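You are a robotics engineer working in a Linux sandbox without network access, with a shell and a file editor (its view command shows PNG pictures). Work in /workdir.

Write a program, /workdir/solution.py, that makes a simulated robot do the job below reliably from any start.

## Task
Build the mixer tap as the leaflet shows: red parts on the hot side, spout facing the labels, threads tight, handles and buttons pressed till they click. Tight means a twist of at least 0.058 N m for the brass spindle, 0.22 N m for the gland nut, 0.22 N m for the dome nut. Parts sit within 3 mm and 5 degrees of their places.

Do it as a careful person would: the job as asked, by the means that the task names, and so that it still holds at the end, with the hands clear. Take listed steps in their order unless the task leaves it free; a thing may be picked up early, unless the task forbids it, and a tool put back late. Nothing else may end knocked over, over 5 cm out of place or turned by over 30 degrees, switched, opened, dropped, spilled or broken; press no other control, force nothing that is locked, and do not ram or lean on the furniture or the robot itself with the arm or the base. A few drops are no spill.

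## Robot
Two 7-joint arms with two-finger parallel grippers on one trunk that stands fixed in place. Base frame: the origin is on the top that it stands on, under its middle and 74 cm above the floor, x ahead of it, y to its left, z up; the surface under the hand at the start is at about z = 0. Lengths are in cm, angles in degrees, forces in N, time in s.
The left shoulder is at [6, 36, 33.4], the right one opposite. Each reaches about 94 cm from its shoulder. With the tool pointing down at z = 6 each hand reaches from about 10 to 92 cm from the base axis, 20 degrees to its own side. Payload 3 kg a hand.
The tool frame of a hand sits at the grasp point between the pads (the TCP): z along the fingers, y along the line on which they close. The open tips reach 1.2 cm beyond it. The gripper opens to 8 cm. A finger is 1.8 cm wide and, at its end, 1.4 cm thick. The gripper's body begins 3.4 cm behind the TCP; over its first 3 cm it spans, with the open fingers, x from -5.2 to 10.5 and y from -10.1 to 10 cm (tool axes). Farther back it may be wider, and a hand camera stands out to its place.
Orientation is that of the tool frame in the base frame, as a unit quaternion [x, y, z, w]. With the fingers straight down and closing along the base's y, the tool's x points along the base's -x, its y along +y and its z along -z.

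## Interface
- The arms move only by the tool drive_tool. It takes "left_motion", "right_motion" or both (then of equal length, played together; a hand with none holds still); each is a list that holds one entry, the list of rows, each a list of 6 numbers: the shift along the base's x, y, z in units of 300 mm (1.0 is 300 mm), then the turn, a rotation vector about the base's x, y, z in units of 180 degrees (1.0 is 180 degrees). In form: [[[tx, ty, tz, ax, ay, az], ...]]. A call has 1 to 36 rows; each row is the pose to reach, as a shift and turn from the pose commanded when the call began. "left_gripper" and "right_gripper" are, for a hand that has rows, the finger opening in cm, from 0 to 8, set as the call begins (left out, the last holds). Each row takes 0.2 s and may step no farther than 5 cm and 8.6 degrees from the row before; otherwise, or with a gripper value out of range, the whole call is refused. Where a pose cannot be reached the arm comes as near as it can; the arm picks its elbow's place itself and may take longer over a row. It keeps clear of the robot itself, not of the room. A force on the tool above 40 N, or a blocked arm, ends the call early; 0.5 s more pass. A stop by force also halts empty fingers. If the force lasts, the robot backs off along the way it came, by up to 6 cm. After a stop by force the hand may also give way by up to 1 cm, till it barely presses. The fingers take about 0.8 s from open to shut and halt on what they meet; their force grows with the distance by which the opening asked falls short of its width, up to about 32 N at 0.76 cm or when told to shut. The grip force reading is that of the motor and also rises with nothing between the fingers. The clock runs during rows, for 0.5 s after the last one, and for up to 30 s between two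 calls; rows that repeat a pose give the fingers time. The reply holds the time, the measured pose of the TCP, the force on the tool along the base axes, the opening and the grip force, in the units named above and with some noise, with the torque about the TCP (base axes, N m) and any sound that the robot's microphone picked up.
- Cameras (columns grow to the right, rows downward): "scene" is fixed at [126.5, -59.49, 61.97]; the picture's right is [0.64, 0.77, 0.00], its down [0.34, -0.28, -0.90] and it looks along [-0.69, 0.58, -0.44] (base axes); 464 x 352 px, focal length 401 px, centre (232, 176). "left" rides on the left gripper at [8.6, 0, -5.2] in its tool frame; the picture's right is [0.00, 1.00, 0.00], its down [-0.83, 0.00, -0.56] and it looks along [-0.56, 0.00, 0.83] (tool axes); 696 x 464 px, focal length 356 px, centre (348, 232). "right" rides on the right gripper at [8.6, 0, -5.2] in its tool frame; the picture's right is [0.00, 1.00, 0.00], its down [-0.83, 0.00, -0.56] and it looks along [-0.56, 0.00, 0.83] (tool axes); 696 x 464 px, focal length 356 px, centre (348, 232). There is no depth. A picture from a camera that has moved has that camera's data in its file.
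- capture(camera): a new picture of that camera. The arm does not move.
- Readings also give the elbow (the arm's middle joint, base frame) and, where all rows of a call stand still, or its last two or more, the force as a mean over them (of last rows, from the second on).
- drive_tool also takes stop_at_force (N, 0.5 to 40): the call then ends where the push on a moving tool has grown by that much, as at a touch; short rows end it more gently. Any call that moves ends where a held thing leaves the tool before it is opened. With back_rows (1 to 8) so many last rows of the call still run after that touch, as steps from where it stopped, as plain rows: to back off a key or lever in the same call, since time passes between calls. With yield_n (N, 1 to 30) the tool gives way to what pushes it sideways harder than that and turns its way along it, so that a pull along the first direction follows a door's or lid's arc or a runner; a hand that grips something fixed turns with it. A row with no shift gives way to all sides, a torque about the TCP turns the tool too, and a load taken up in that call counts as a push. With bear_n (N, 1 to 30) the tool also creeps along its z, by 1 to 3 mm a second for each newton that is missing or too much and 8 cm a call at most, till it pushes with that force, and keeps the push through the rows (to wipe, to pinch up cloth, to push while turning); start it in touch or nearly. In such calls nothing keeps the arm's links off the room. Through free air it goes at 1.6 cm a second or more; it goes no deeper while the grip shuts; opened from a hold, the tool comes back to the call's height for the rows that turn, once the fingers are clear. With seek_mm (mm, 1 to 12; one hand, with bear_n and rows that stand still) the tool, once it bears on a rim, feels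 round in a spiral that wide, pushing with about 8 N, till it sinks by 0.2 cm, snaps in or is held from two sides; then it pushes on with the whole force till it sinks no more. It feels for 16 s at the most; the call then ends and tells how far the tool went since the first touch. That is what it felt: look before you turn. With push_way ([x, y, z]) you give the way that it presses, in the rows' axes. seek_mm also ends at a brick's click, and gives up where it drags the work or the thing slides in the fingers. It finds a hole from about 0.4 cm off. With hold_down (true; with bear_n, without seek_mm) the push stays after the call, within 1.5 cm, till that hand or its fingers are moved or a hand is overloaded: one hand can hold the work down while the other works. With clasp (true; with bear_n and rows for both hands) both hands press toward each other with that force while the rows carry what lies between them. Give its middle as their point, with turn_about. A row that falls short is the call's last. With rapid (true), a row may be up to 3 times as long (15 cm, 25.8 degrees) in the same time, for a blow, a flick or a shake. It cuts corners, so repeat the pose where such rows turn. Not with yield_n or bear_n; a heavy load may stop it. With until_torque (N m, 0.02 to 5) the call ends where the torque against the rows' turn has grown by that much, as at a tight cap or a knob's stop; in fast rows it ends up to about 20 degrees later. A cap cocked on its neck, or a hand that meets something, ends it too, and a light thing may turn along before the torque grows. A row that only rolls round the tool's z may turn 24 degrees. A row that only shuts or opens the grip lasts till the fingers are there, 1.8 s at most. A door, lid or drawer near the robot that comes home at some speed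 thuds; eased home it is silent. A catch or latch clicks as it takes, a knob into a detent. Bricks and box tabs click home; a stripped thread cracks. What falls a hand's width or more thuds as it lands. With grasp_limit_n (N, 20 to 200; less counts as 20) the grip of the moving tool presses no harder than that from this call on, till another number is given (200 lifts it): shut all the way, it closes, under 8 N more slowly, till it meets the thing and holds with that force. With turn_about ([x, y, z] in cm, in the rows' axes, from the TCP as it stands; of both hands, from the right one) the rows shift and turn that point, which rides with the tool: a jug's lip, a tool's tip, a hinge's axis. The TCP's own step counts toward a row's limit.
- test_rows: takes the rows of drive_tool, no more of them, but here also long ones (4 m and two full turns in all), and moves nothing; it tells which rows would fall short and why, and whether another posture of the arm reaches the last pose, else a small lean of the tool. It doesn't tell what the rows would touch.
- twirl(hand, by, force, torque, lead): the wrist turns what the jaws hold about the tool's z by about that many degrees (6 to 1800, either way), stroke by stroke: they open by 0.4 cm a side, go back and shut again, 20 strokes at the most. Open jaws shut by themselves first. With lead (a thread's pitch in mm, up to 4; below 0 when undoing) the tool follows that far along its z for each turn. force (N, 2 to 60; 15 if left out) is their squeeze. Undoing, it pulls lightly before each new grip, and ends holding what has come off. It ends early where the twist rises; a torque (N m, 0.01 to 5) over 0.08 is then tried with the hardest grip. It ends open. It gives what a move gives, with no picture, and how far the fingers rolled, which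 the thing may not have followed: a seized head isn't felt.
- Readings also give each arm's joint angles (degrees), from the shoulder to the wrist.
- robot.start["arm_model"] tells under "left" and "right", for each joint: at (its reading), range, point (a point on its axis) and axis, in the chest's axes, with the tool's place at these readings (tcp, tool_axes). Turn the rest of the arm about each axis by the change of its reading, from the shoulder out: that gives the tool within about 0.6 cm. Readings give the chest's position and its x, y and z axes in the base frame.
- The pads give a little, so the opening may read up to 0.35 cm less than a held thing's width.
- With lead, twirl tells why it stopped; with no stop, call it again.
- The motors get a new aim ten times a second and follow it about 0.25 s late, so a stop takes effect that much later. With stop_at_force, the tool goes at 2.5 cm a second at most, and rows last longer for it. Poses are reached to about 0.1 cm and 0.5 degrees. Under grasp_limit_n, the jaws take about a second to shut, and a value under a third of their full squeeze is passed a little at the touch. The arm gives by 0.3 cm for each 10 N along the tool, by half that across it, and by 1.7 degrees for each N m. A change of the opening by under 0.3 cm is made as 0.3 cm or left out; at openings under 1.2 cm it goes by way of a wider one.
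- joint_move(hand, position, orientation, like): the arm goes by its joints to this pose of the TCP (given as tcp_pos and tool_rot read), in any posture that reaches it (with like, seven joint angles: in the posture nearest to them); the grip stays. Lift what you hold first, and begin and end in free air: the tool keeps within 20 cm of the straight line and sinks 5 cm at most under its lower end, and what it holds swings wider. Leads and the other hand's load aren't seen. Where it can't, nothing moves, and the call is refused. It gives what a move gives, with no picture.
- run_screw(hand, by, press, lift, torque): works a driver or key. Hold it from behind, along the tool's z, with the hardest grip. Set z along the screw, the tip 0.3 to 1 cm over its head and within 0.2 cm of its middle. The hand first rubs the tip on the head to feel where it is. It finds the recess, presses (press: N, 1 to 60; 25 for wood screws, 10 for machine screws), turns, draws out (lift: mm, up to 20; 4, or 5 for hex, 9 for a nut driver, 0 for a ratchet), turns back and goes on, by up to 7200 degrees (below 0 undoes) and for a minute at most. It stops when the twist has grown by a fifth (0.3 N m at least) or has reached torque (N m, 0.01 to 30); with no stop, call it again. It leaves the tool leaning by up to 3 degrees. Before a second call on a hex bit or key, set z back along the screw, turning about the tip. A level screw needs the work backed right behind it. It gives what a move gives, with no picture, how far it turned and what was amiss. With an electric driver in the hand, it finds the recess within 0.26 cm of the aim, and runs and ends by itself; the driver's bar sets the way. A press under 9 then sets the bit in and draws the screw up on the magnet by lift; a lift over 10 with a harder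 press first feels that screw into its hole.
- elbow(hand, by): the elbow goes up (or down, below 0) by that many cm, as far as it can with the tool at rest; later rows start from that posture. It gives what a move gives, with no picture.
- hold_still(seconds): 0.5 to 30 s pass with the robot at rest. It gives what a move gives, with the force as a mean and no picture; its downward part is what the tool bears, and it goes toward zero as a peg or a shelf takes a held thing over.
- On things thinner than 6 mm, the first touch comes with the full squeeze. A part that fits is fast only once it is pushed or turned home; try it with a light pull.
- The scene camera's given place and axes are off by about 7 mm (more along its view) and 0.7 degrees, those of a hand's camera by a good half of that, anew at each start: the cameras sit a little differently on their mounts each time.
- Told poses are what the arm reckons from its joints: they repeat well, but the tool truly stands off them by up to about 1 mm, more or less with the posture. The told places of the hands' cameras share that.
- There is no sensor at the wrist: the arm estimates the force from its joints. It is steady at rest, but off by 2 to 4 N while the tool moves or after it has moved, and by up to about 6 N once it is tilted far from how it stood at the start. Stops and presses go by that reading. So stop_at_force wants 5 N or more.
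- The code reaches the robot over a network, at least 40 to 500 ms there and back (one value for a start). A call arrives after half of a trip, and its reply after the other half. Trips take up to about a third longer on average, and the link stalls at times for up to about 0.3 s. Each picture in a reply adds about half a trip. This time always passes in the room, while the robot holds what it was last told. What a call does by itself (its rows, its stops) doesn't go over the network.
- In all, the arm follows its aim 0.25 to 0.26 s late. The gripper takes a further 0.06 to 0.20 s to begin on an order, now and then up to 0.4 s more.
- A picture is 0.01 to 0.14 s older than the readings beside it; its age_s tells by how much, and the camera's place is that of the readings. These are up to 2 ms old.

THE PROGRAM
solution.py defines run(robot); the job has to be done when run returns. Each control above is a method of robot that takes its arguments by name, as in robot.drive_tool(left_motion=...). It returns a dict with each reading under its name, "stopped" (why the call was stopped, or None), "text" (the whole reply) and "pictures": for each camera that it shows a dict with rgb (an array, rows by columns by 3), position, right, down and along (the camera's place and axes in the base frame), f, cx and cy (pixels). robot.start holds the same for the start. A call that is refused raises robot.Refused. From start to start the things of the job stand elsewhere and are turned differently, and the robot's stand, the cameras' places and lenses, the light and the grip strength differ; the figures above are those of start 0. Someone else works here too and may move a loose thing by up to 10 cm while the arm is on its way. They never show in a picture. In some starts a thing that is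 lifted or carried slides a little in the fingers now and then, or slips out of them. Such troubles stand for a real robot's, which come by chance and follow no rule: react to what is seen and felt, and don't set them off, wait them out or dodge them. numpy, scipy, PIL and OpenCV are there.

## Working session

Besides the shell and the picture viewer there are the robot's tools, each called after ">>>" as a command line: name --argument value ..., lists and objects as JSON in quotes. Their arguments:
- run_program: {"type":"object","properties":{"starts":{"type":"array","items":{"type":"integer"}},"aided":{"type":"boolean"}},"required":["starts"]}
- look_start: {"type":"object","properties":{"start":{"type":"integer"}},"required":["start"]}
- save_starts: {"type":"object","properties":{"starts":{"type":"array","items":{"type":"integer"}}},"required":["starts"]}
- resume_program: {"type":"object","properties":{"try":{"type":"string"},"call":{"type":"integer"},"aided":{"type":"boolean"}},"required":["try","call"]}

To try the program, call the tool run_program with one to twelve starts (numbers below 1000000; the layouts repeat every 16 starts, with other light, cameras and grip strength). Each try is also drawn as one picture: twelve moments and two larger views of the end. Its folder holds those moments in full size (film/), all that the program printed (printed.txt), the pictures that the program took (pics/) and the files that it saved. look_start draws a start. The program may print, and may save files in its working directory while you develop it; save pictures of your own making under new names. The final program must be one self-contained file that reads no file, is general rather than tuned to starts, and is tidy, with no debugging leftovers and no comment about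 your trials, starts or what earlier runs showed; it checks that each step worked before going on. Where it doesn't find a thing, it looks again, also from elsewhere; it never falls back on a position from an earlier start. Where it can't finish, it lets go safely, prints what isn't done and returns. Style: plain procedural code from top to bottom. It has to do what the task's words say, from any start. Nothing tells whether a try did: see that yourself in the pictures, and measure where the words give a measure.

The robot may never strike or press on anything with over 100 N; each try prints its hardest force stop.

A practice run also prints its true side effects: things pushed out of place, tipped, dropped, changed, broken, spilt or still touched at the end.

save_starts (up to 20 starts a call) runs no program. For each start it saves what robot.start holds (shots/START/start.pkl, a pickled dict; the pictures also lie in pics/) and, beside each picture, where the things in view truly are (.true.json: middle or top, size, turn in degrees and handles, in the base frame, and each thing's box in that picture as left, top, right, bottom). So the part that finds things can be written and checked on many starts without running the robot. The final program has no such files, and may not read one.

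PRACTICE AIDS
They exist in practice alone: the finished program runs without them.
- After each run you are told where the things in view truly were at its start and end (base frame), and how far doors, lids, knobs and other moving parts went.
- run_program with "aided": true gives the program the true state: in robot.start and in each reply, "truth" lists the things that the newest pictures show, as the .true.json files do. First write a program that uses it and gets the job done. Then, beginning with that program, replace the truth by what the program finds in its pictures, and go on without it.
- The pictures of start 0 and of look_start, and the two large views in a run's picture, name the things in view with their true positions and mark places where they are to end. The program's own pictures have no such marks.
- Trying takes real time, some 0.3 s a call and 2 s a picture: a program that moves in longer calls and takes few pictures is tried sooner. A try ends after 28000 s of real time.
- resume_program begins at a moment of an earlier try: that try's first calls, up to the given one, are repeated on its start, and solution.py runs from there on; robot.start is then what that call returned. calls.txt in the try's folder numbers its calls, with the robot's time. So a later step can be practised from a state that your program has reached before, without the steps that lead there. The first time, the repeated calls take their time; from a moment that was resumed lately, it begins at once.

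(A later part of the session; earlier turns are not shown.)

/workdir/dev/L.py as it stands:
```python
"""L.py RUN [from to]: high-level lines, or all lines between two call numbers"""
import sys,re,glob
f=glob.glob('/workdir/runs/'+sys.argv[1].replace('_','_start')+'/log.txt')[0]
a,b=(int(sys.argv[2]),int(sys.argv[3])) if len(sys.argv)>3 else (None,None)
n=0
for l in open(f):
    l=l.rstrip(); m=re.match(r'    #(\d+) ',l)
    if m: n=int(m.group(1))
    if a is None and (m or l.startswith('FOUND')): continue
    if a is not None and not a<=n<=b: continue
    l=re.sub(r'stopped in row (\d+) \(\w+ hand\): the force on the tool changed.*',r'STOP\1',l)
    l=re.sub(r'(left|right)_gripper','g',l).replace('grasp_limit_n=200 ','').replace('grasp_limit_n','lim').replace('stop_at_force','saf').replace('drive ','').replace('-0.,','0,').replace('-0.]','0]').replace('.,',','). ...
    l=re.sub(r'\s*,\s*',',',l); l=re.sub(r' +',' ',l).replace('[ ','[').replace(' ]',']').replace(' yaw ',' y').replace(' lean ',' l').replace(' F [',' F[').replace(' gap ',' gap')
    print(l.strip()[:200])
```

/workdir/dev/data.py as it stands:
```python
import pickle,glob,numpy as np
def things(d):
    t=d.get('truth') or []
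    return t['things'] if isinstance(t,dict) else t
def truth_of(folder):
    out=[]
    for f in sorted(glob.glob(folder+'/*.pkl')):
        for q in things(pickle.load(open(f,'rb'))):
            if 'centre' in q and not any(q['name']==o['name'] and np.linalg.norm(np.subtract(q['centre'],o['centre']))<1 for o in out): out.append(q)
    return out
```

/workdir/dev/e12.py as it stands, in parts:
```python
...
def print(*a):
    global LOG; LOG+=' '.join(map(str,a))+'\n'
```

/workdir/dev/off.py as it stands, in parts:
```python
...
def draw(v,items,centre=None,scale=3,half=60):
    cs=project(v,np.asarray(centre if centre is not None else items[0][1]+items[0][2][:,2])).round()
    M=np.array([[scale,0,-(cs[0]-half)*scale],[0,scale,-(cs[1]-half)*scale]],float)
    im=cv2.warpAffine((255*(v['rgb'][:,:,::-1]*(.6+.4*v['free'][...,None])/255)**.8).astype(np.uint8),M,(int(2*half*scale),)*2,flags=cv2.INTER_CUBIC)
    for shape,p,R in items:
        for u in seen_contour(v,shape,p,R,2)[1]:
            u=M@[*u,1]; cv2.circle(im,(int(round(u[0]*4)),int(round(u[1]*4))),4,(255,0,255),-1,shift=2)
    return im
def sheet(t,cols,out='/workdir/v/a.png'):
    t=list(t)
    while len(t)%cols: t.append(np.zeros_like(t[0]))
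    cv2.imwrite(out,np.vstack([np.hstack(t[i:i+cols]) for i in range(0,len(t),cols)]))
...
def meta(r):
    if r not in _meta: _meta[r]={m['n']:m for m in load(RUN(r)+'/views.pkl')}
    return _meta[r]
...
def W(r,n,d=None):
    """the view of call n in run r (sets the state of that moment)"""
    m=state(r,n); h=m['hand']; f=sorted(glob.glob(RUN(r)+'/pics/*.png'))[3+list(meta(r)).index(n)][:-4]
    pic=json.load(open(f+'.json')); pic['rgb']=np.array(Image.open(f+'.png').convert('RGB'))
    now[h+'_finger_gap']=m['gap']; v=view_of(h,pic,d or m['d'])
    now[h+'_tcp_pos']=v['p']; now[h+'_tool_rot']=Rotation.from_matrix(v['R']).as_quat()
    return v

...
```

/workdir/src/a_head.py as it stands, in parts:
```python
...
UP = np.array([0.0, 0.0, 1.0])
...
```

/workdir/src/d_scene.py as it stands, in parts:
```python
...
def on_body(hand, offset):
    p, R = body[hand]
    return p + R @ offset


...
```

View /workdir/v/a.png

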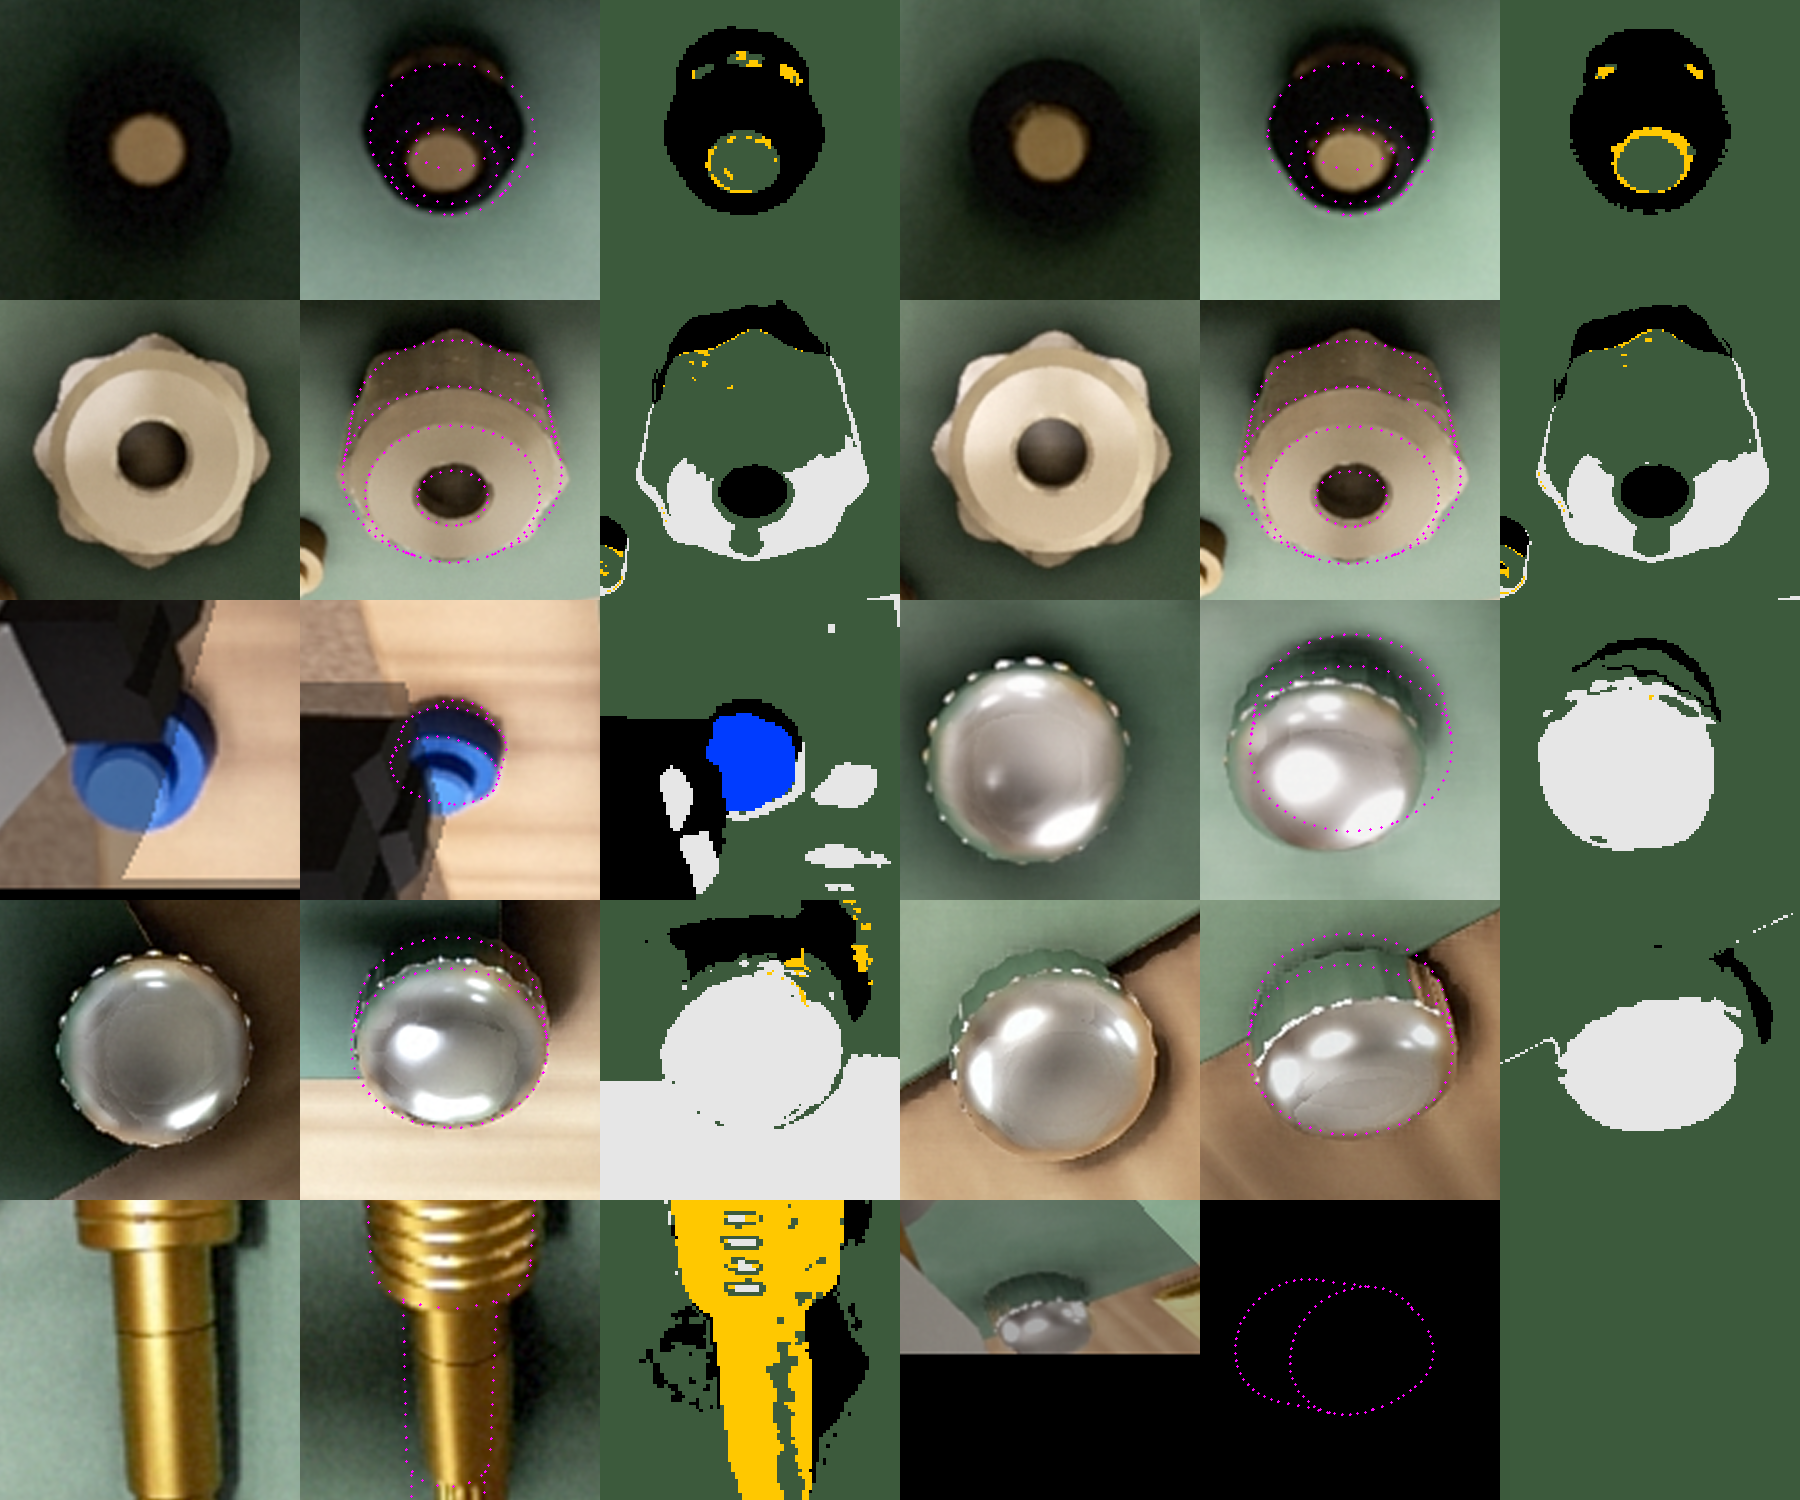

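```bash
cd /workdir && sed -i "s/f=sorted(glob.glob(RUN(r)+'\/pics\/\*.png'))/f=sorted(glob.glob(RUN(r)+'\/pics\/*.png'),key=lambda f:int(os.path.basename(f).split('_')[0]))/" dev/off.py; python dev/L.py 020_3 305 323 | cut -c1-150; python dev/L.py 020_3 362 376 | cut -c1-150; echo; python dev/L.py 020_0 303 318 | cut -c1-150; grep -h "passed its limit" runs/020_*/log.txt | cut -c1-200
```

```text
#305 t925 r g=4.35 [66.95,-39.98,5.6] y-0 l0 F[-1,-2,2] gap4.39
#306 t927 r saf=6 [66.94,-40.,2.58] y-0 l0 F[0,0,2] gap4.39
#307 t928 r g=3.25 [66.94,-40.01,2.6] y-0 l0 F[0,0,2] gap3.56
#308 t929 r saf=15 [66.95,-40.06,3.5] y-0 l0 F[-1,-1,-1] gap3.20 stopped in row 3 (right hand): the held thing left the tool; the commanded pose is no
#309 t930 r saf=15 [66.88,-40.01,5.] y-0 l0 F[-2,-2,-2] gap3.20
PICK right fit cost 6 gap3.20 [0.01,-0.,0.67] [0,0,-1]
#310 t935 r [50.59,-6.05,12.62] y45 l0 F[-2,-1,0] gap3.20
INHAND #311 [0.16,0.67,0.85] [0.01,-0.,0.67] [0,0,-1] seal [50.58,-6.05,11.95] tilt 0 hd -4 sc 0.99 T-m [0.02,0.05,-0.7] tilt 0
#312 t936 r [50.61,-6.06,12.17] y45 l0 F[-3,0,2] gap3.20
#313 t938 r saf=6 [50.58,-6.05,10.82] y45 l0 F[0,0,1] gap3.53 STOP8
#314 t940 r saf=6 [50.58,-6.04,10.79] y45 l0 F[0,0,1] gap3.53 STOP3
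IN seal foot 10.23
#315 t940 r g=4.73 [50.58,-6.03,10.79] y45 l0 F[0,0,1] gap4.72
#316 t941 r [50.56,-6.09,12.89] y45 l0 F[0,0,-2] gap4.72
#317 t943 r g=2.5 [50.58,-6.07,12.88] y45 l0 F[0,0,-1] gap2.52
#318 t944 r g=2.5 [50.58,-6.07,12.88] y45 l0 F[0,0,-2] gap2.52
#319 t946 r saf=6 [50.53,-6.03,11.24] y45 l0 F[-2,0,1] gap2.52 STOP6
#320 t947 r saf=6 [50.52,-6.03,11.24] y45 l0 F[-1,0,1] gap2.52 STOP2
FEEL seal right 3.94
#321 t949 r saf=28 [50.53,-6.02,11.22] y45 l0 F[-2,-1,3] gap2.52 STOP6
#322 t951 r saf=20 [50.53,-6.01,11.22] y45 l0 F[-2,-1,3] gap2.52 STOP9
#323 t952 r [50.51,-6.,13.14] y45 l0 F[-3,-1,-1] gap2.52
!! TROUBLE fit_part the seal is not on its seat
#362 t1006 r [50.61,-6.06,12.22] y45 l0 F[-1,-2,1] gap3.20
#363 t1008 r saf=6 [50.57,-6.02,11.35] y45 l0 F[-1,-1,1] gap3.20 STOP6
#364 t1009 r saf=6 [50.57,-6.02,11.35] y45 l0 F[-1,0,0] gap3.20 STOP2
#365 t1016 r bear_n=9 seek_mm=3 [50.38,-6.42,10.76] y44 l1 F[1,-1,2] gap3.20 the right tool went since the first touch: [-0.18,-0.39,-0.55] | stopped 
IN seal foot 10.15
#366 t1017 r g=4.4 [50.37,-6.42,10.75] y44 l1 F[0,0,1] gap4.39
#367 t1018 r [50.34,-6.45,12.93] y44 l1 F[-1,0,-1] gap4.39
#368 t1019 r g=2.5 [50.56,-6.03,12.91] y44 l0 F[-2,0,0] gap2.48
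#369 t1020 r g=2.5 [50.56,-6.03,12.91] y44 l0 F[-2,0,0] gap2.48
#370 t1022 r saf=6 [50.59,-6.01,11.18] y44 l0 F[-2,-2,1] gap2.48 STOP6
#371 t1023 r saf=6 [50.6,-6.01,11.13] y44 l0 F[-1,-1,1] gap2.48 STOP2
FEEL seal right 3.83
#372 t1026 r saf=28 [50.65,-5.97,8.5] y44 l0 F[-6,-3,21] gap2.48
#373 t1029 r saf=20 [50.64,-5.96,7.54] y45 l0 F[-6,-4,20] gap2.48
#374 t1030 r [50.64,-5.96,7.53] y45 l0 F[-6,-4,20] gap2.48
#375 t1031 r [50.51,-6.08,8.7] y44 l0 F[-1,0,0] gap2.48
!! TROUBLE fit_part the seal is not on its seat
#376 t1032 r g=3.68 [50.52,-6.07,8.69] y44 l0 F[-1,0,0] gap3.71

#303 t932 r [50.44,-1.04,12.21] y45 l0 F[0,-1,1] gap3.17
#304 t935 r saf=6 [50.47,-1.03,10.36] y45 l0 F[1,0,1] gap3.55 STOP10
#305 t936 r saf=6 [50.47,-1.03,10.31] y45 l0 F[0,0,0] gap3.55 STOP3
IN seal foot 9.68
#306 t937 r g=4.75 [50.47,-1.03,10.31] y45 l0 F[0,0,1] gap4.75
#307 t938 r [50.44,-1.,13.05] y45 l0 F[1,0,-1] gap4.75
#308 t940 r g=2.5 [50.49,-1.,13.03] y45 l0 F[1,0,0] gap2.54
#309 t941 r g=2.5 [50.49,-1.03,13.05] y45 l0 F[1,0,0] gap2.54
#310 t943 r saf=6 [50.51,-1.01,11.16] y45 l0 F[2,0,1] gap2.54 STOP7
#311 t944 r saf=6 [50.5,-0.99,11.15] y45 l0 F[-1,-2,7] gap2.54 STOP2
FEEL seal right 3.76
#312 t948 r saf=28 [50.48,-0.95,8.46] y45 l0 F[-5,-4,17] gap2.54
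#313 t950 r saf=20 [50.49,-0.93,7.43] y45 l0 F[-5,-4,17] gap2.54
#314 t951 r [50.49,-0.93,7.42] y45 l0 F[-5,-4,17] gap2.54
#315 t952 r [50.45,-1.03,8.64] y45 l0 F[1,0,0] gap2.54
DONE seal post t952 #315 cpu 66
#316 t955 r g=8.0 [66.48,2.5,14.84] y106 l28 F[0,1,0] gap7.98
#318 t958 r g=8.0 [66.34,-3.33,14.66] y76 l0 F[0,0,0] gap7.98
LOCATE #319 True spout [72.04,-1.53,0.94] tilt 5 hd 166 sc 0.98 T-m [-0.13,0.04,0.84] tilt 3
    #639 t1627 drive l stop_at_force=30 [ 50.42,-11.14, 14.57] yaw -0 lean 0 F [-2., 3., 3.] gap 2.06 stopped in row 15 (left hand): the force on the tool passed its limit at 45 N (the readings are fr
    #460 t1162 drive r stop_at_force=28 [50.57,-1.05,11.17] yaw 45 lean 0 F [0.,2.,2.] gap 2.48 stopped in row 5 (right hand): the force on the tool passed its limit at 40 N (the readings are from aft
    #382 t1076 drive r stop_at_force=28 [ 50.58,-11.  , 11.29] yaw 45 lean 0 F [-1., 1., 1.] gap 2.50 stopped in row 4 (right hand): the force on the tool passed its limit at 40 N (the readings are fr
    #207 t567 drive l stop_at_force=6 [50.46, 4.1 , 9.36] yaw 0 lean 0 F [ 1., 1.,-1.] gap 1.40 stopped in row 14 (left hand): the force on the tool passed its limit at 40 N (the readings are from aft
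```

```bash
cd /workdir && python dev/L.py 020_4 90 99 | cut -c1-170; echo; python dev/L.py 020_4 303 312 | cut -c1-170;  python dev/L.py 020_4 | sed -n '/gland nut slipped/,+4p;/spindle slipped/,+3p' | cut -c1-170; echo; python dev/L.py 020_2 235 244 | cut -c1-150; echo; python dev/L.py 020_0 383 412 | cut -c1-130
```

```text
#90 t164 r g=8.0 [72.98,-39.78,8.4] y-74 l28 F[0,2,1] gap8.00
#92 t167 r g=8.0 [71.75,-36.21,9.3] y-44 l0 F[0,1,0] gap8.00
LOCATE #93 True spindle [70.07,-34.55,2.3] tilt 111 hd -44 sc 0.91 T-m [-0.01,0.03,0.04] tilt 109
#94 t170 r g=2.94 [70.27,-34.73,5.16] y-44 l0 F[1,2,1] gap2.92
#95 t172 r saf=6 [70.29,-34.72,2.19] y-44 l0 F[0,1,1] gap2.92
#96 t173 r g=0.0 [70.28,-34.75,2.21] y-44 l0 F[0,0,1] gap1.87
#97 t175 r saf=15 [70.28,-34.81,4.64] y-44 l0 F[0,3,-1] gap1.87
PICK right pass cost 8 gap1.87 [0.29,0.,-0.09] [-0.93,-0.,0.36]
#98 t179 r [59.69,-9.45,22.64] y63 l54 F[1,2,1] gap0.00 stopped in row 18 (right hand): the held thing left the tool; the commanded pose is now the measured one
!! TROUBLE fit_part the spindle slipped in the fingers
#99 t182 r [46.,-47.04,30.03] y-0 l0 F[1,2,0] gap0.00

#304 t743 r g=8.0 [63.61,-31.95,9.98] y-0 l0 F[1,1,0] gap8.00
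LOCATE #305 True gland nut [63.8,-32.02,0.88] tilt 0 hd -160 sc 1.09 T-m [0.0,0.02,0.02] tilt 0
#306 t745 r g=4.7 [63.84,-32.02,5.78] y-0 l0 F[0,0,2] gap4.72
#307 t748 r saf=6 [63.84,-32.04,2.8] y-0 l0 F[2,2,0] gap4.72
#308 t750 r g=0.0 [63.78,-32.,2.78] y-0 l0 F[1,2,0] gap3.67
#309 t752 r saf=15 [63.75,-32.01,5.21] y-0 l0 F[3,1,-2] gap3.67
PICK right fit cost 6 gap3.67 [-0.02,-0.,1.9] [0,0,-1]
#310 t753 r [63.76,-32.06,14.81] y-0 l0 F[-1,-1,-2] gap0.00 stopped in row 3 (right hand): the held thing left the tool; the commanded pose is now the measured one
!! TROUBLE fit_part the gland nut slipped in the fingers
#311 t755 r [45.99,-46.94,30.02] y-0 l0 F[1,1,0] gap0.00
#312 t758 l g=8.0 [71.48,3.99,9.05] y60 l28 F[-2,-1,-1] gap8.00
!! TROUBLE fit_part the spindle slipped in the fingers
LOCATE #103 True spindle [59.98,6.14,1.93] tilt 95 hd 25 sc 1.02 T-m [0.01,0.02,0.04] tilt 96
PICK left pass cost 7 gap1.13 [2.56,0.,0.26] [-1.,-0.,0.09]
INHAND #109 [0.37,0.4,-0.05] [2.56,0.,0.26] [-1.,-0.,0.09] spindle [56.96,4.44,24.86] tilt 45 hd -90 sc 1.02 T-m [0.04,0.0,0.08] tilt 45
!! TROUBLE fit_part the gland nut slipped in the fingers
LOCATE #315 True gland nut [69.79,1.05,0.83] tilt 0 hd 1 sc 1.02 T-m [0.01,-0.05,0.07] tilt 0
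PICK left fit cost 7 gap3.71 [-0.04,-0.,1.9] [0,0,-1]
INHAND #321 [0.6,0.6,-0.] [-0.04,-0.,1.9] [0,0,-1] gland nut [50.43,-21.1,13.17] tilt 0 hd -90 sc 1.02 T-m [-0.03,0.0,0.03] tilt 0
IN gland nut foot 7.53

#235 t663 l g=3.89 [54.51,18.67,32.4] y-139 l73 F[1,1,-2] gap3.92
#236 t665 l g=3.89 [56.99,10.31,33.19] y180 l90 F[2,2,-2] gap3.92
#237 t667 l [57.05,1.29,32.98] y180 l90 F[1,1,-1] gap3.92
#238 t669 l saf=8 [57.03,-1.77,32.98] y180 l90 F[1,1,0] gap3.92
#239 t671 l lim=20 g=0.0 [57.,-1.77,33.07] y180 l90 F[1,1,0] gap2.18
#240 t672 r g=3.86 [56.99,-2.92,32.99] y90 l90 F[2,0,1] gap3.89
#241 t674 r [56.96,-13.01,32.98] y90 l90 F[1,1,2] gap3.89
#242 t679 r [46.03,-46.99,30.04] y-0 l0 F[0,0,1] gap3.89
#243 t684 l [52.16,-12.68,19.15] y-42 l17 F[0,0,-2] gap0.00 stopped in row 20 (left hand): the held thing left the tool; the commanded pose is now the
!! TROUBLE fit_part the packing slipped in the fingers
#244 t687 l g=8.0 [63.1,28.1,9.46] y0 l28 F[0,-1,-1] gap7.99

#383 t1242 l saf=6 [50.53,-1.04,13.16] y124 l0 F[-2,1,2] gap0.00 STOP2
FEEL dome nut left 0.08
#384 t1243 l [50.55,-0.98,15.15] y124 l0 F[-3,1,-1] gap0.00
DONE dome nut post t1243 #384 cpu 77
#385 t1248 l g=8.0 [55.46,-4.02,20.3] y-90 l28 F[-2,1,0] gap7.96
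#387 t1250 l g=8.0 [55.49,2.1,20.15] y-90 l0 F[-3,1,0] gap7.96
#389 t1254 l g=3.0 [58.48,-1.25,12.12] y-2 l0 F[-2,1,1] gap2.98
#390 t1256 l saf=6 [58.48,-1.34,9.19] y-2 l0 F[-1,1,0] gap2.98
#391 t1257 l lim=20 g=0.0 [58.47,-1.21,9.2] y-2 l0 F[-2,2,1] gap1.66
#392 t1259 l saf=20 [58.46,-1.2,9.2] y-1 l0 F[-2,-3,1] gap1.66
#393 t1260 l g=2.86 [58.46,-1.2,9.19] y-1 l0 F[-3,2,1] gap2.86
#394 t1262 l [58.46,-1.04,12.17] y-0 l0 F[-2,2,0] gap2.86
#395 t1265 l g=8.0 [55.52,-3.94,20.24] y-89 l28 F[-2,2,1] gap8.00
#397 t1267 l g=8.0 [55.49,2.02,20.25] y-89 l0 F[-2,1,0] gap8.00
#399 t1270 l g=3.0 [58.54,-1.21,12.18] y-2 l0 F[-2,2,1] gap2.96
#400 t1273 l saf=6 [58.53,-1.26,9.21] y-2 l0 F[-2,1,1] gap2.96
#401 t1274 l lim=20 g=0.0 [58.55,-1.24,9.19] y-2 l0 F[-2,1,1] gap1.66
#402 t1276 l saf=20 [58.53,-1.22,9.18] y-1 l0 F[1,-5,1] gap1.68
#403 t1277 l g=2.88 [58.53,-1.22,9.18] y-1 l0 F[-2,1,1] gap2.86
#404 t1279 l [58.49,-0.94,12.13] y0 l0 F[-1,1,1] gap2.86
#405 t1282 l g=8.0 [55.42,-4.03,20.32] y-90 l28 F[-1,1,1] gap7.98
#407 t1284 l g=8.0 [55.48,2.06,20.23] y-90 l0 F[-2,1,0] gap7.98
#409 t1288 l g=3.0 [58.47,-1.23,12.09] y-2 l0 F[-2,1,1] gap3.02
#410 t1290 l saf=6 [58.51,-1.25,9.19] y-2 l0 F[-2,2,2] gap3.02
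#411 t1291 l lim=20 g=0.0 [58.51,-1.21,9.2] y-2 l0 F[-1,3,2] gap1.66
#412 t1293 l saf=20 [58.49,-1.2,9.2] y-1 l0 F[0,-1,1] gap1.66
```

```bash
cd /workdir && cat > dev/t9.py <<'EOF'
exec(open('dev/off.py').read())
t=[]
for r,ns in (('020_3',(327,329,311)),('020_1',(441,443,425)),('020_4',(407,409,391))):
    for n in ns:
        v=W(r,n); c=on_body(v['hand'],UP*(9.8 if n!=ns[2] else 11.8)); t.append(draw(v,[],c,4 if n!=ns[2] else 2.5,60 if n!=ns[2] else 96))
        print(r,n,[(q['centre'],q['size'],q['tilt']) for q in meta(r)[n]['truth'] if 'seal' in q['name']])
sheet(t,3)
EOF
python dev/t9.py; grep -h "seal\|drive" runs/017_start0/log.txt | head -30 | cut -c1-220
```

```text
020_3 327 [([50.6, -5.9, 9.6], [3.6, 3.5, 0.5], 6)]
020_3 329 [([50.6, -5.9, 9.6], [3.6, 3.5, 0.5], 6)]
020_3 311 [([50.6, -6.0, 11.5], [3.6, 3.5, 0.5], 0)]
020_1 441 [([50.6, -0.9, 9.6], [3.6, 3.5, 0.5], 7)]
020_1 443 [([50.6, -0.9, 9.6], [3.6, 3.5, 0.5], 7)]
020_1 425 [([50.6, -1.0, 12.2], [3.6, 3.5, 0.5], 1)]
020_4 407 [([50.6, -10.9, 9.6], [3.6, 3.5, 0.5], 4)]
020_4 409 [([50.6, -10.9, 9.6], [3.6, 3.5, 0.5], 4)]
020_4 391 [([50.6, -10.9, 11.9], [3.6, 3.5, 0.5], 1)]
   TRUE ('t seal', [50.4, -1.0, 11.5], 135.0, 1)
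   TRUE ('t seal', [50.5, -1.0, 9.6], 135.0, 1)
   TRUE ('t seal', [50.4, -1.1, 9.3], 134.0, 1)
   TRUE ('t seal', [50.4, -1.1, 9.3], 134.0, 1)
```

```bash
cd /workdir; ls; wc -l src/*; cat build.sh; cat src/a_head.py src/b_motion.py
```

```text
__pycache__
build.sh
dev
pics
runs
shots
solution.py
src
start0
v
   85 src/a_head.py
  143 src/b_motion.py
  240 src/c_vision.py
  177 src/d_scene.py
  136 src/e_clear.py
  118 src/f_look.py
  186 src/g_handle.py
  217 src/h_steps.py
 1302 total
#!/bin/sh
# usage: build.sh [extra files appended after the program]
cd /workdir && cat src/[a-z]_*.py "$@" > solution.py && python -m py_compile solution.py && wc -l solution.py
"""Builds the mixer tap: finds the parts with the hand cameras and fits them in the leaflet's order.

Lengths are in cm, angles in degrees, forces in N. A pose is a position p and a rotation matrix R.
A part's p is the middle of its foot, and the last column of its R points from the foot to the top.
"""
import cv2
import numpy as np
from scipy.optimize import least_squares
from scipy.spatial.transform import Rotation

UP = np.array([0.0, 0.0, 1.0])
SIDE = {"left": 1, "right": -1}
OTHER = {"left": "right", "right": "left"}
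SHOULDER = np.array([6.0, 36.0])
WRIST_MIDDLE = -52
TIP = 1.2

# The hand camera in the tool frame.
MOUNT = np.array([8.635, 0.0, -5.205])
MOUNT_AXES = Rotation.from_euler("zy", [90, -34.22], degrees=True).as_matrix()

# Heights of what things rest on, and the places on the tap body: its x axis points to the labels.
TABLE, MAT, PEG, BOARD, BAR, RIM, POST = 0.0, 0.9, 2.0, 2.3, 5.7, 7.9, 10.8
SITES = {"hot": np.array([0, -10.15, 0]), "cold": np.array([0, 10.15, 0]), "post": np.zeros(3)}

# For each kind of part:
#   outline  its cross-section as (radius, height) corners, clockwise
#   grip     the height of the TCP over its foot     width    what the jaws read on it
#   entered  its foot is lower once it has found its way in
#   seat     the height of its foot when it is fitted
#   probe    the jaws' opening for feeling its top
#   clear    how well its edges show in a good picture
#   thread   the lead in mm, the turns, and the torques in N m to run it down and to tighten it
VALVE = dict(outline=[(0, 3.2), (0.25, 3.2), (0.25, 0.58), (0.6, 0.58), (0.6, 0.48), (0.94, 0.48), (0.94, 0), (0, 0)],
             grip=3.55, width=0.46, squeeze=20, entered=7.0, seat=5.5, probe=0, clear=0.67)
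BUTTON = dict(outline=[(0, 1.55), (0.44, 1.51), (0.76, 1.42), (1.09, 1.28), (1.09, 0.55), (0.66, 0.55), (0.66, 0),
                       (0, 0)],
              grip=1.85, width=2.1, squeeze=200, entered=13.4, seat=12.73, probe=0, clear=0.75)
KINDS = {
    "seal": dict(outline=[(1.15, 0.5), (1.78, 0.5), (1.78, 0), (1.15, 0)], colour="grey",
                 grip=0.7, width=3.25, squeeze=200, entered=10.3, seat=5.7, probe=2.5, clear=0.87),
    "handle": dict(outline=[(0.72, 3.4), (1.78, 3.4), (2.3, 2.8), (2.3, 0.85), (1.55, 0), (0.72, 0)], colour="grey",
                   grip=2.3, width=4.7, squeeze=200, entered=11.3, seat=9.9, probe=1.6, clear=0.56),
    "gland nut": dict(outline=[(0.65, 2.2), (1.4, 2.2), (1.82, 1.87), (1.82, 0), (1.36, 0), (1.36, 1.8), (0.65, 1.8)],
                      colour="grey", grip=1.9, width=3.6, squeeze=200, entered=7.75, seat=7.0, probe=1.6,
                      clear=0.6, thread=(1.7, 3.0, 0.26, 0.32)),
    "spout": dict(outline=[(1.12, 3.75), (1.77, 3.75), (1.77, 0), (1.12, 0)], colour="grey",
                  grip=4.1, width=3.49, squeeze=200, entered=6.6, seat=6.2, probe=2.4, clear=0.5),
    "dome nut": dict(outline=[(0, 2.0), (0.6, 1.93), (1.1, 1.72), (1.5, 1.4), (1.76, 1.1), (1.76, 0), (0.7, 0),
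                              (0.7, 1.2), (0, 1.2)],
                     colour="grey", grip=1.35, width=3.5, squeeze=200, entered=11.0, seat=9.9, probe=0,
                     clear=0.55, thread=(1.5, 5.6, 0.26, 0.32)),
    "spindle": dict(outline=[(0, 5.8), (0.49, 5.8), (0.49, 4.7), (0.55, 4.7), (0.55, 1.55), (0.92, 1.55), (0.92, 0),
                             (0, 0)],
                    colour="brass", grip=5.2, width=1.09, squeeze=200, entered=7.5, seat=6.2, probe=0,
                    clear=0.6, thread=(3.0, 2.9, 0.075, 0.09)),
    "washer": dict(outline=[(0.65, 0.2), (1.22, 0.2), (1.22, 0), (0.65, 0)], colour="brass",
                   grip=0.6, width=2.39, squeeze=20, entered=11.4, seat=7.9, probe=1.4, clear=0.72),
    "packing": dict(outline=[(0.64, 0.8), (0.85, 0.8), (1.18, 0.15), (1.18, 0), (0.64, 0)], colour="black",
                    grip=0.7, width=2.29, squeeze=20, entered=11.4, seat=8.1, probe=1.3, clear=0.8),
    "red valve": dict(VALVE, colour="red"),
    "black valve": dict(VALVE, colour="black"),
    "red button": dict(BUTTON, colour="red"),
    "blue button": dict(BUTTON, colour="blue"),
}
COLOURS = ["other", "red", "blue", "brass", "black", "grey"]

# The leaflet's order.
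STEPS = [("red valve", "hot"), ("black valve", "cold"), ("spindle", "hot"), ("spindle", "cold"),
         ("washer", "hot"), ("washer", "cold"), ("packing", "hot"), ("packing", "cold"),
         ("gland nut", "hot"), ("gland nut", "cold"), ("seal", "post"), ("spout", "post"), ("dome nut", "post"),
         ("handle", "hot"), ("handle", "cold"), ("red button", "hot"), ("blue button", "cold")]

now = {}      # the latest readings
aim = {}      # hand: the pose last commanded
bias = {}     # hand: how far its camera's told place lies off the told TCP
mounts = {}   # hand: the measured turn and shift of its camera on the mount
body = {}     # hand: the pose of the tap body as this hand sees it
leaflet = {}  # the middle of its foot and the way it faces
parts = []    # the parts found so far: kind, pose, and whether they are loose, fitted or in which hand
bumps = []    # places where the fingertips met something that was not on the map
stands = []   # the tops of the pins that rings were taken from
heard = []    # the replies that told of a click


# ---------------------------------------------------------------- moving

class Trouble(Exception):
    """A step did not work out."""


def unit(v):
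    v = np.asarray(v, float)
    return v / (np.linalg.norm(v, axis=-1, keepdims=True) + 1e-12)


def turn(axis, degrees):
    return Rotation.from_rotvec(unit(axis) * degrees, degrees=True).as_matrix()


def angle(a, b):
    return np.degrees(np.arccos(np.clip(unit(a) @ unit(b), -1, 1)))


def heading(v):
    return np.degrees(np.arctan2(v[1], v[0]))


def wrap(degrees):
    return (degrees + 180) % 360 - 180


def swing(a, b):
    """The shortest rotation that takes direction a to direction b."""
    axis = np.cross(a, b)
    return turn(axis if np.linalg.norm(axis) > 1e-9 else [1, 0, 0], angle(a, b))


def down(yaw=0.0, lean=0.0):
    """Fingers down, camera looking toward yaw; a positive lean raises the camera's side."""
    return turn(UP, yaw) @ turn([0, 1, 0], lean + 180)


def tcp(hand):
    return np.array(now[hand + "_tcp_pos"], float)


def tool(hand):
    return Rotation.from_quat(now[hand + "_tool_rot"]).as_matrix()


def gap(hand):
    return now[hand + "_finger_gap"]


def note(reply):
    now.clear()
    now.update(reply)
    if "snap" in reply["text"] or "click" in reply["text"]:
        heard.append(reply["t"])
    return reply


def resync(hand):
    aim[hand] = (tcp(hand), tool(hand))


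def wrist_angle(hand, p, R):
    """Roughly what the last joint reads at this pose, on the branch in the middle of its range."""
    flat = swing(R[:, 2], -UP) @ R
    side = SIDE[hand]
    reach = heading(p[:2] - SHOULDER * [1, side])
    return wrap(side * (heading(-flat[:, 0]) - reach) - WRIST_MIDDLE) + WRIST_MIDDLE


def path(hand, start, goal, step):
    """Poses a row apart from start to goal; the wrist rolls the way that its range allows."""
    (p0, R0), (p1, R1) = start, goal
    flat0, flat1 = swing(R0[:, 2], -UP) @ R0, swing(R1[:, 2], -UP) @ R1
    roll = wrap(heading(flat1[:, 0]) - heading(flat0[:, 0]))
    side = SIDE[hand]
    sweep = wrap(heading(p1[:2] - SHOULDER * [1, side]) - heading(p0[:2] - SHOULDER * [1, side]))
    wanted = side * (wrist_angle(hand, p1, R1) - wrist_angle(hand, p0, R0)) + sweep
    if abs(roll) > 20:
        roll += 360 * round((wanted - roll) / 360)
    lean = angle(R0[:, 2], R1[:, 2])
    count = int(max(1, np.ceil(np.linalg.norm(p1 - p0) / step), np.ceil(np.hypot(roll, lean) / 8.0)))
    while True:
        poses = [(p0 + (p1 - p0) * s, swing(-UP, R0[:, 2] * (1 - s) + R1[:, 2] * s) @ turn(UP, roll * s) @ flat0)
                 for s in np.arange(count + 1) / count]
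        steps = [Rotation.from_matrix(a[1] @ b[1].T).magnitude() for a, b in zip(poses, poses[1:])]
        if np.degrees(max(steps)) < 8.5:
            return poses[1:]
        count += 1


def play(robot, poses, grips=None, **options):
    """Plays rows of poses ({hand: [(position, rotation)]}); False if that ended early."""
    count = max(len(rows) for rows in poses.values())
    poses = {hand: rows + rows[-1:] * (count - len(rows)) for hand, rows in poses.items()}
    for first in range(0, count, 20):
        call = dict(options)
        for hand, rows in poses.items():
            p0, R0 = aim[hand]
            call[hand + "_motion"] = [[
                [*((p - p0) / 30), *(Rotation.from_matrix(R @ R0.T).as_rotvec() / np.pi)]
                for p, R in rows[first:first + 20]]]
            if grips and grips.get(hand) is not None:
                call[hand + "_gripper"] = float(np.clip(grips[hand], 0, 8))
        reply = note(robot.drive_tool(**call))
        done = not reply["stopped"] and "out of reach" not in reply["text"]
        for hand, rows in poses.items():
            p, R = rows[first:first + 20][-1]
            if not done or "bear_n" in options:
                way = unit(p - aim[hand][0]) if np.linalg.norm(p - aim[hand][0]) > 1e-6 else R[:, 2]
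                p = p + way * ((tcp(hand) - p) @ way)
            aim[hand] = (p, R)
            if np.linalg.norm(tcp(hand) - p) > 0.3 or Rotation.from_matrix(tool(hand) @ R.T).magnitude() > 0.02:
                resync(hand)
            elif np.linalg.norm(now[hand + "_force"]) < 5:
                drift = Rotation.from_matrix(tool(hand) @ R.T).as_rotvec()
                aim[hand] = (p + 0.2 * (tcp(hand) - p), Rotation.from_rotvec(0.2 * drift).as_matrix() @ R)
        if not done:
            return False
    return True


def route(hand, goals, step=4.8):
    poses = [aim[hand]]
    for p, R in goals:
        poses += path(hand, poses[-1], (np.asarray(p, float), poses[-1][1] if R is None else R), step)
    return poses[1:]


def move(robot, hand, p, R=None, grip=None, step=4.8, **options):
    return play(robot, {hand: route(hand, [(p, R)], step)}, {hand: grip}, **options)


def shift(robot, hand, by, grip=None, step=4.8, **options):
    return move(robot, hand, aim[hand][0] + by, None, grip, step, **options)


def jaws(robot, hand, opening, force=200):
    play(robot, {hand: [aim[hand]]}, {hand: opening}, grasp_limit_n=force)
    return gap(hand)
```

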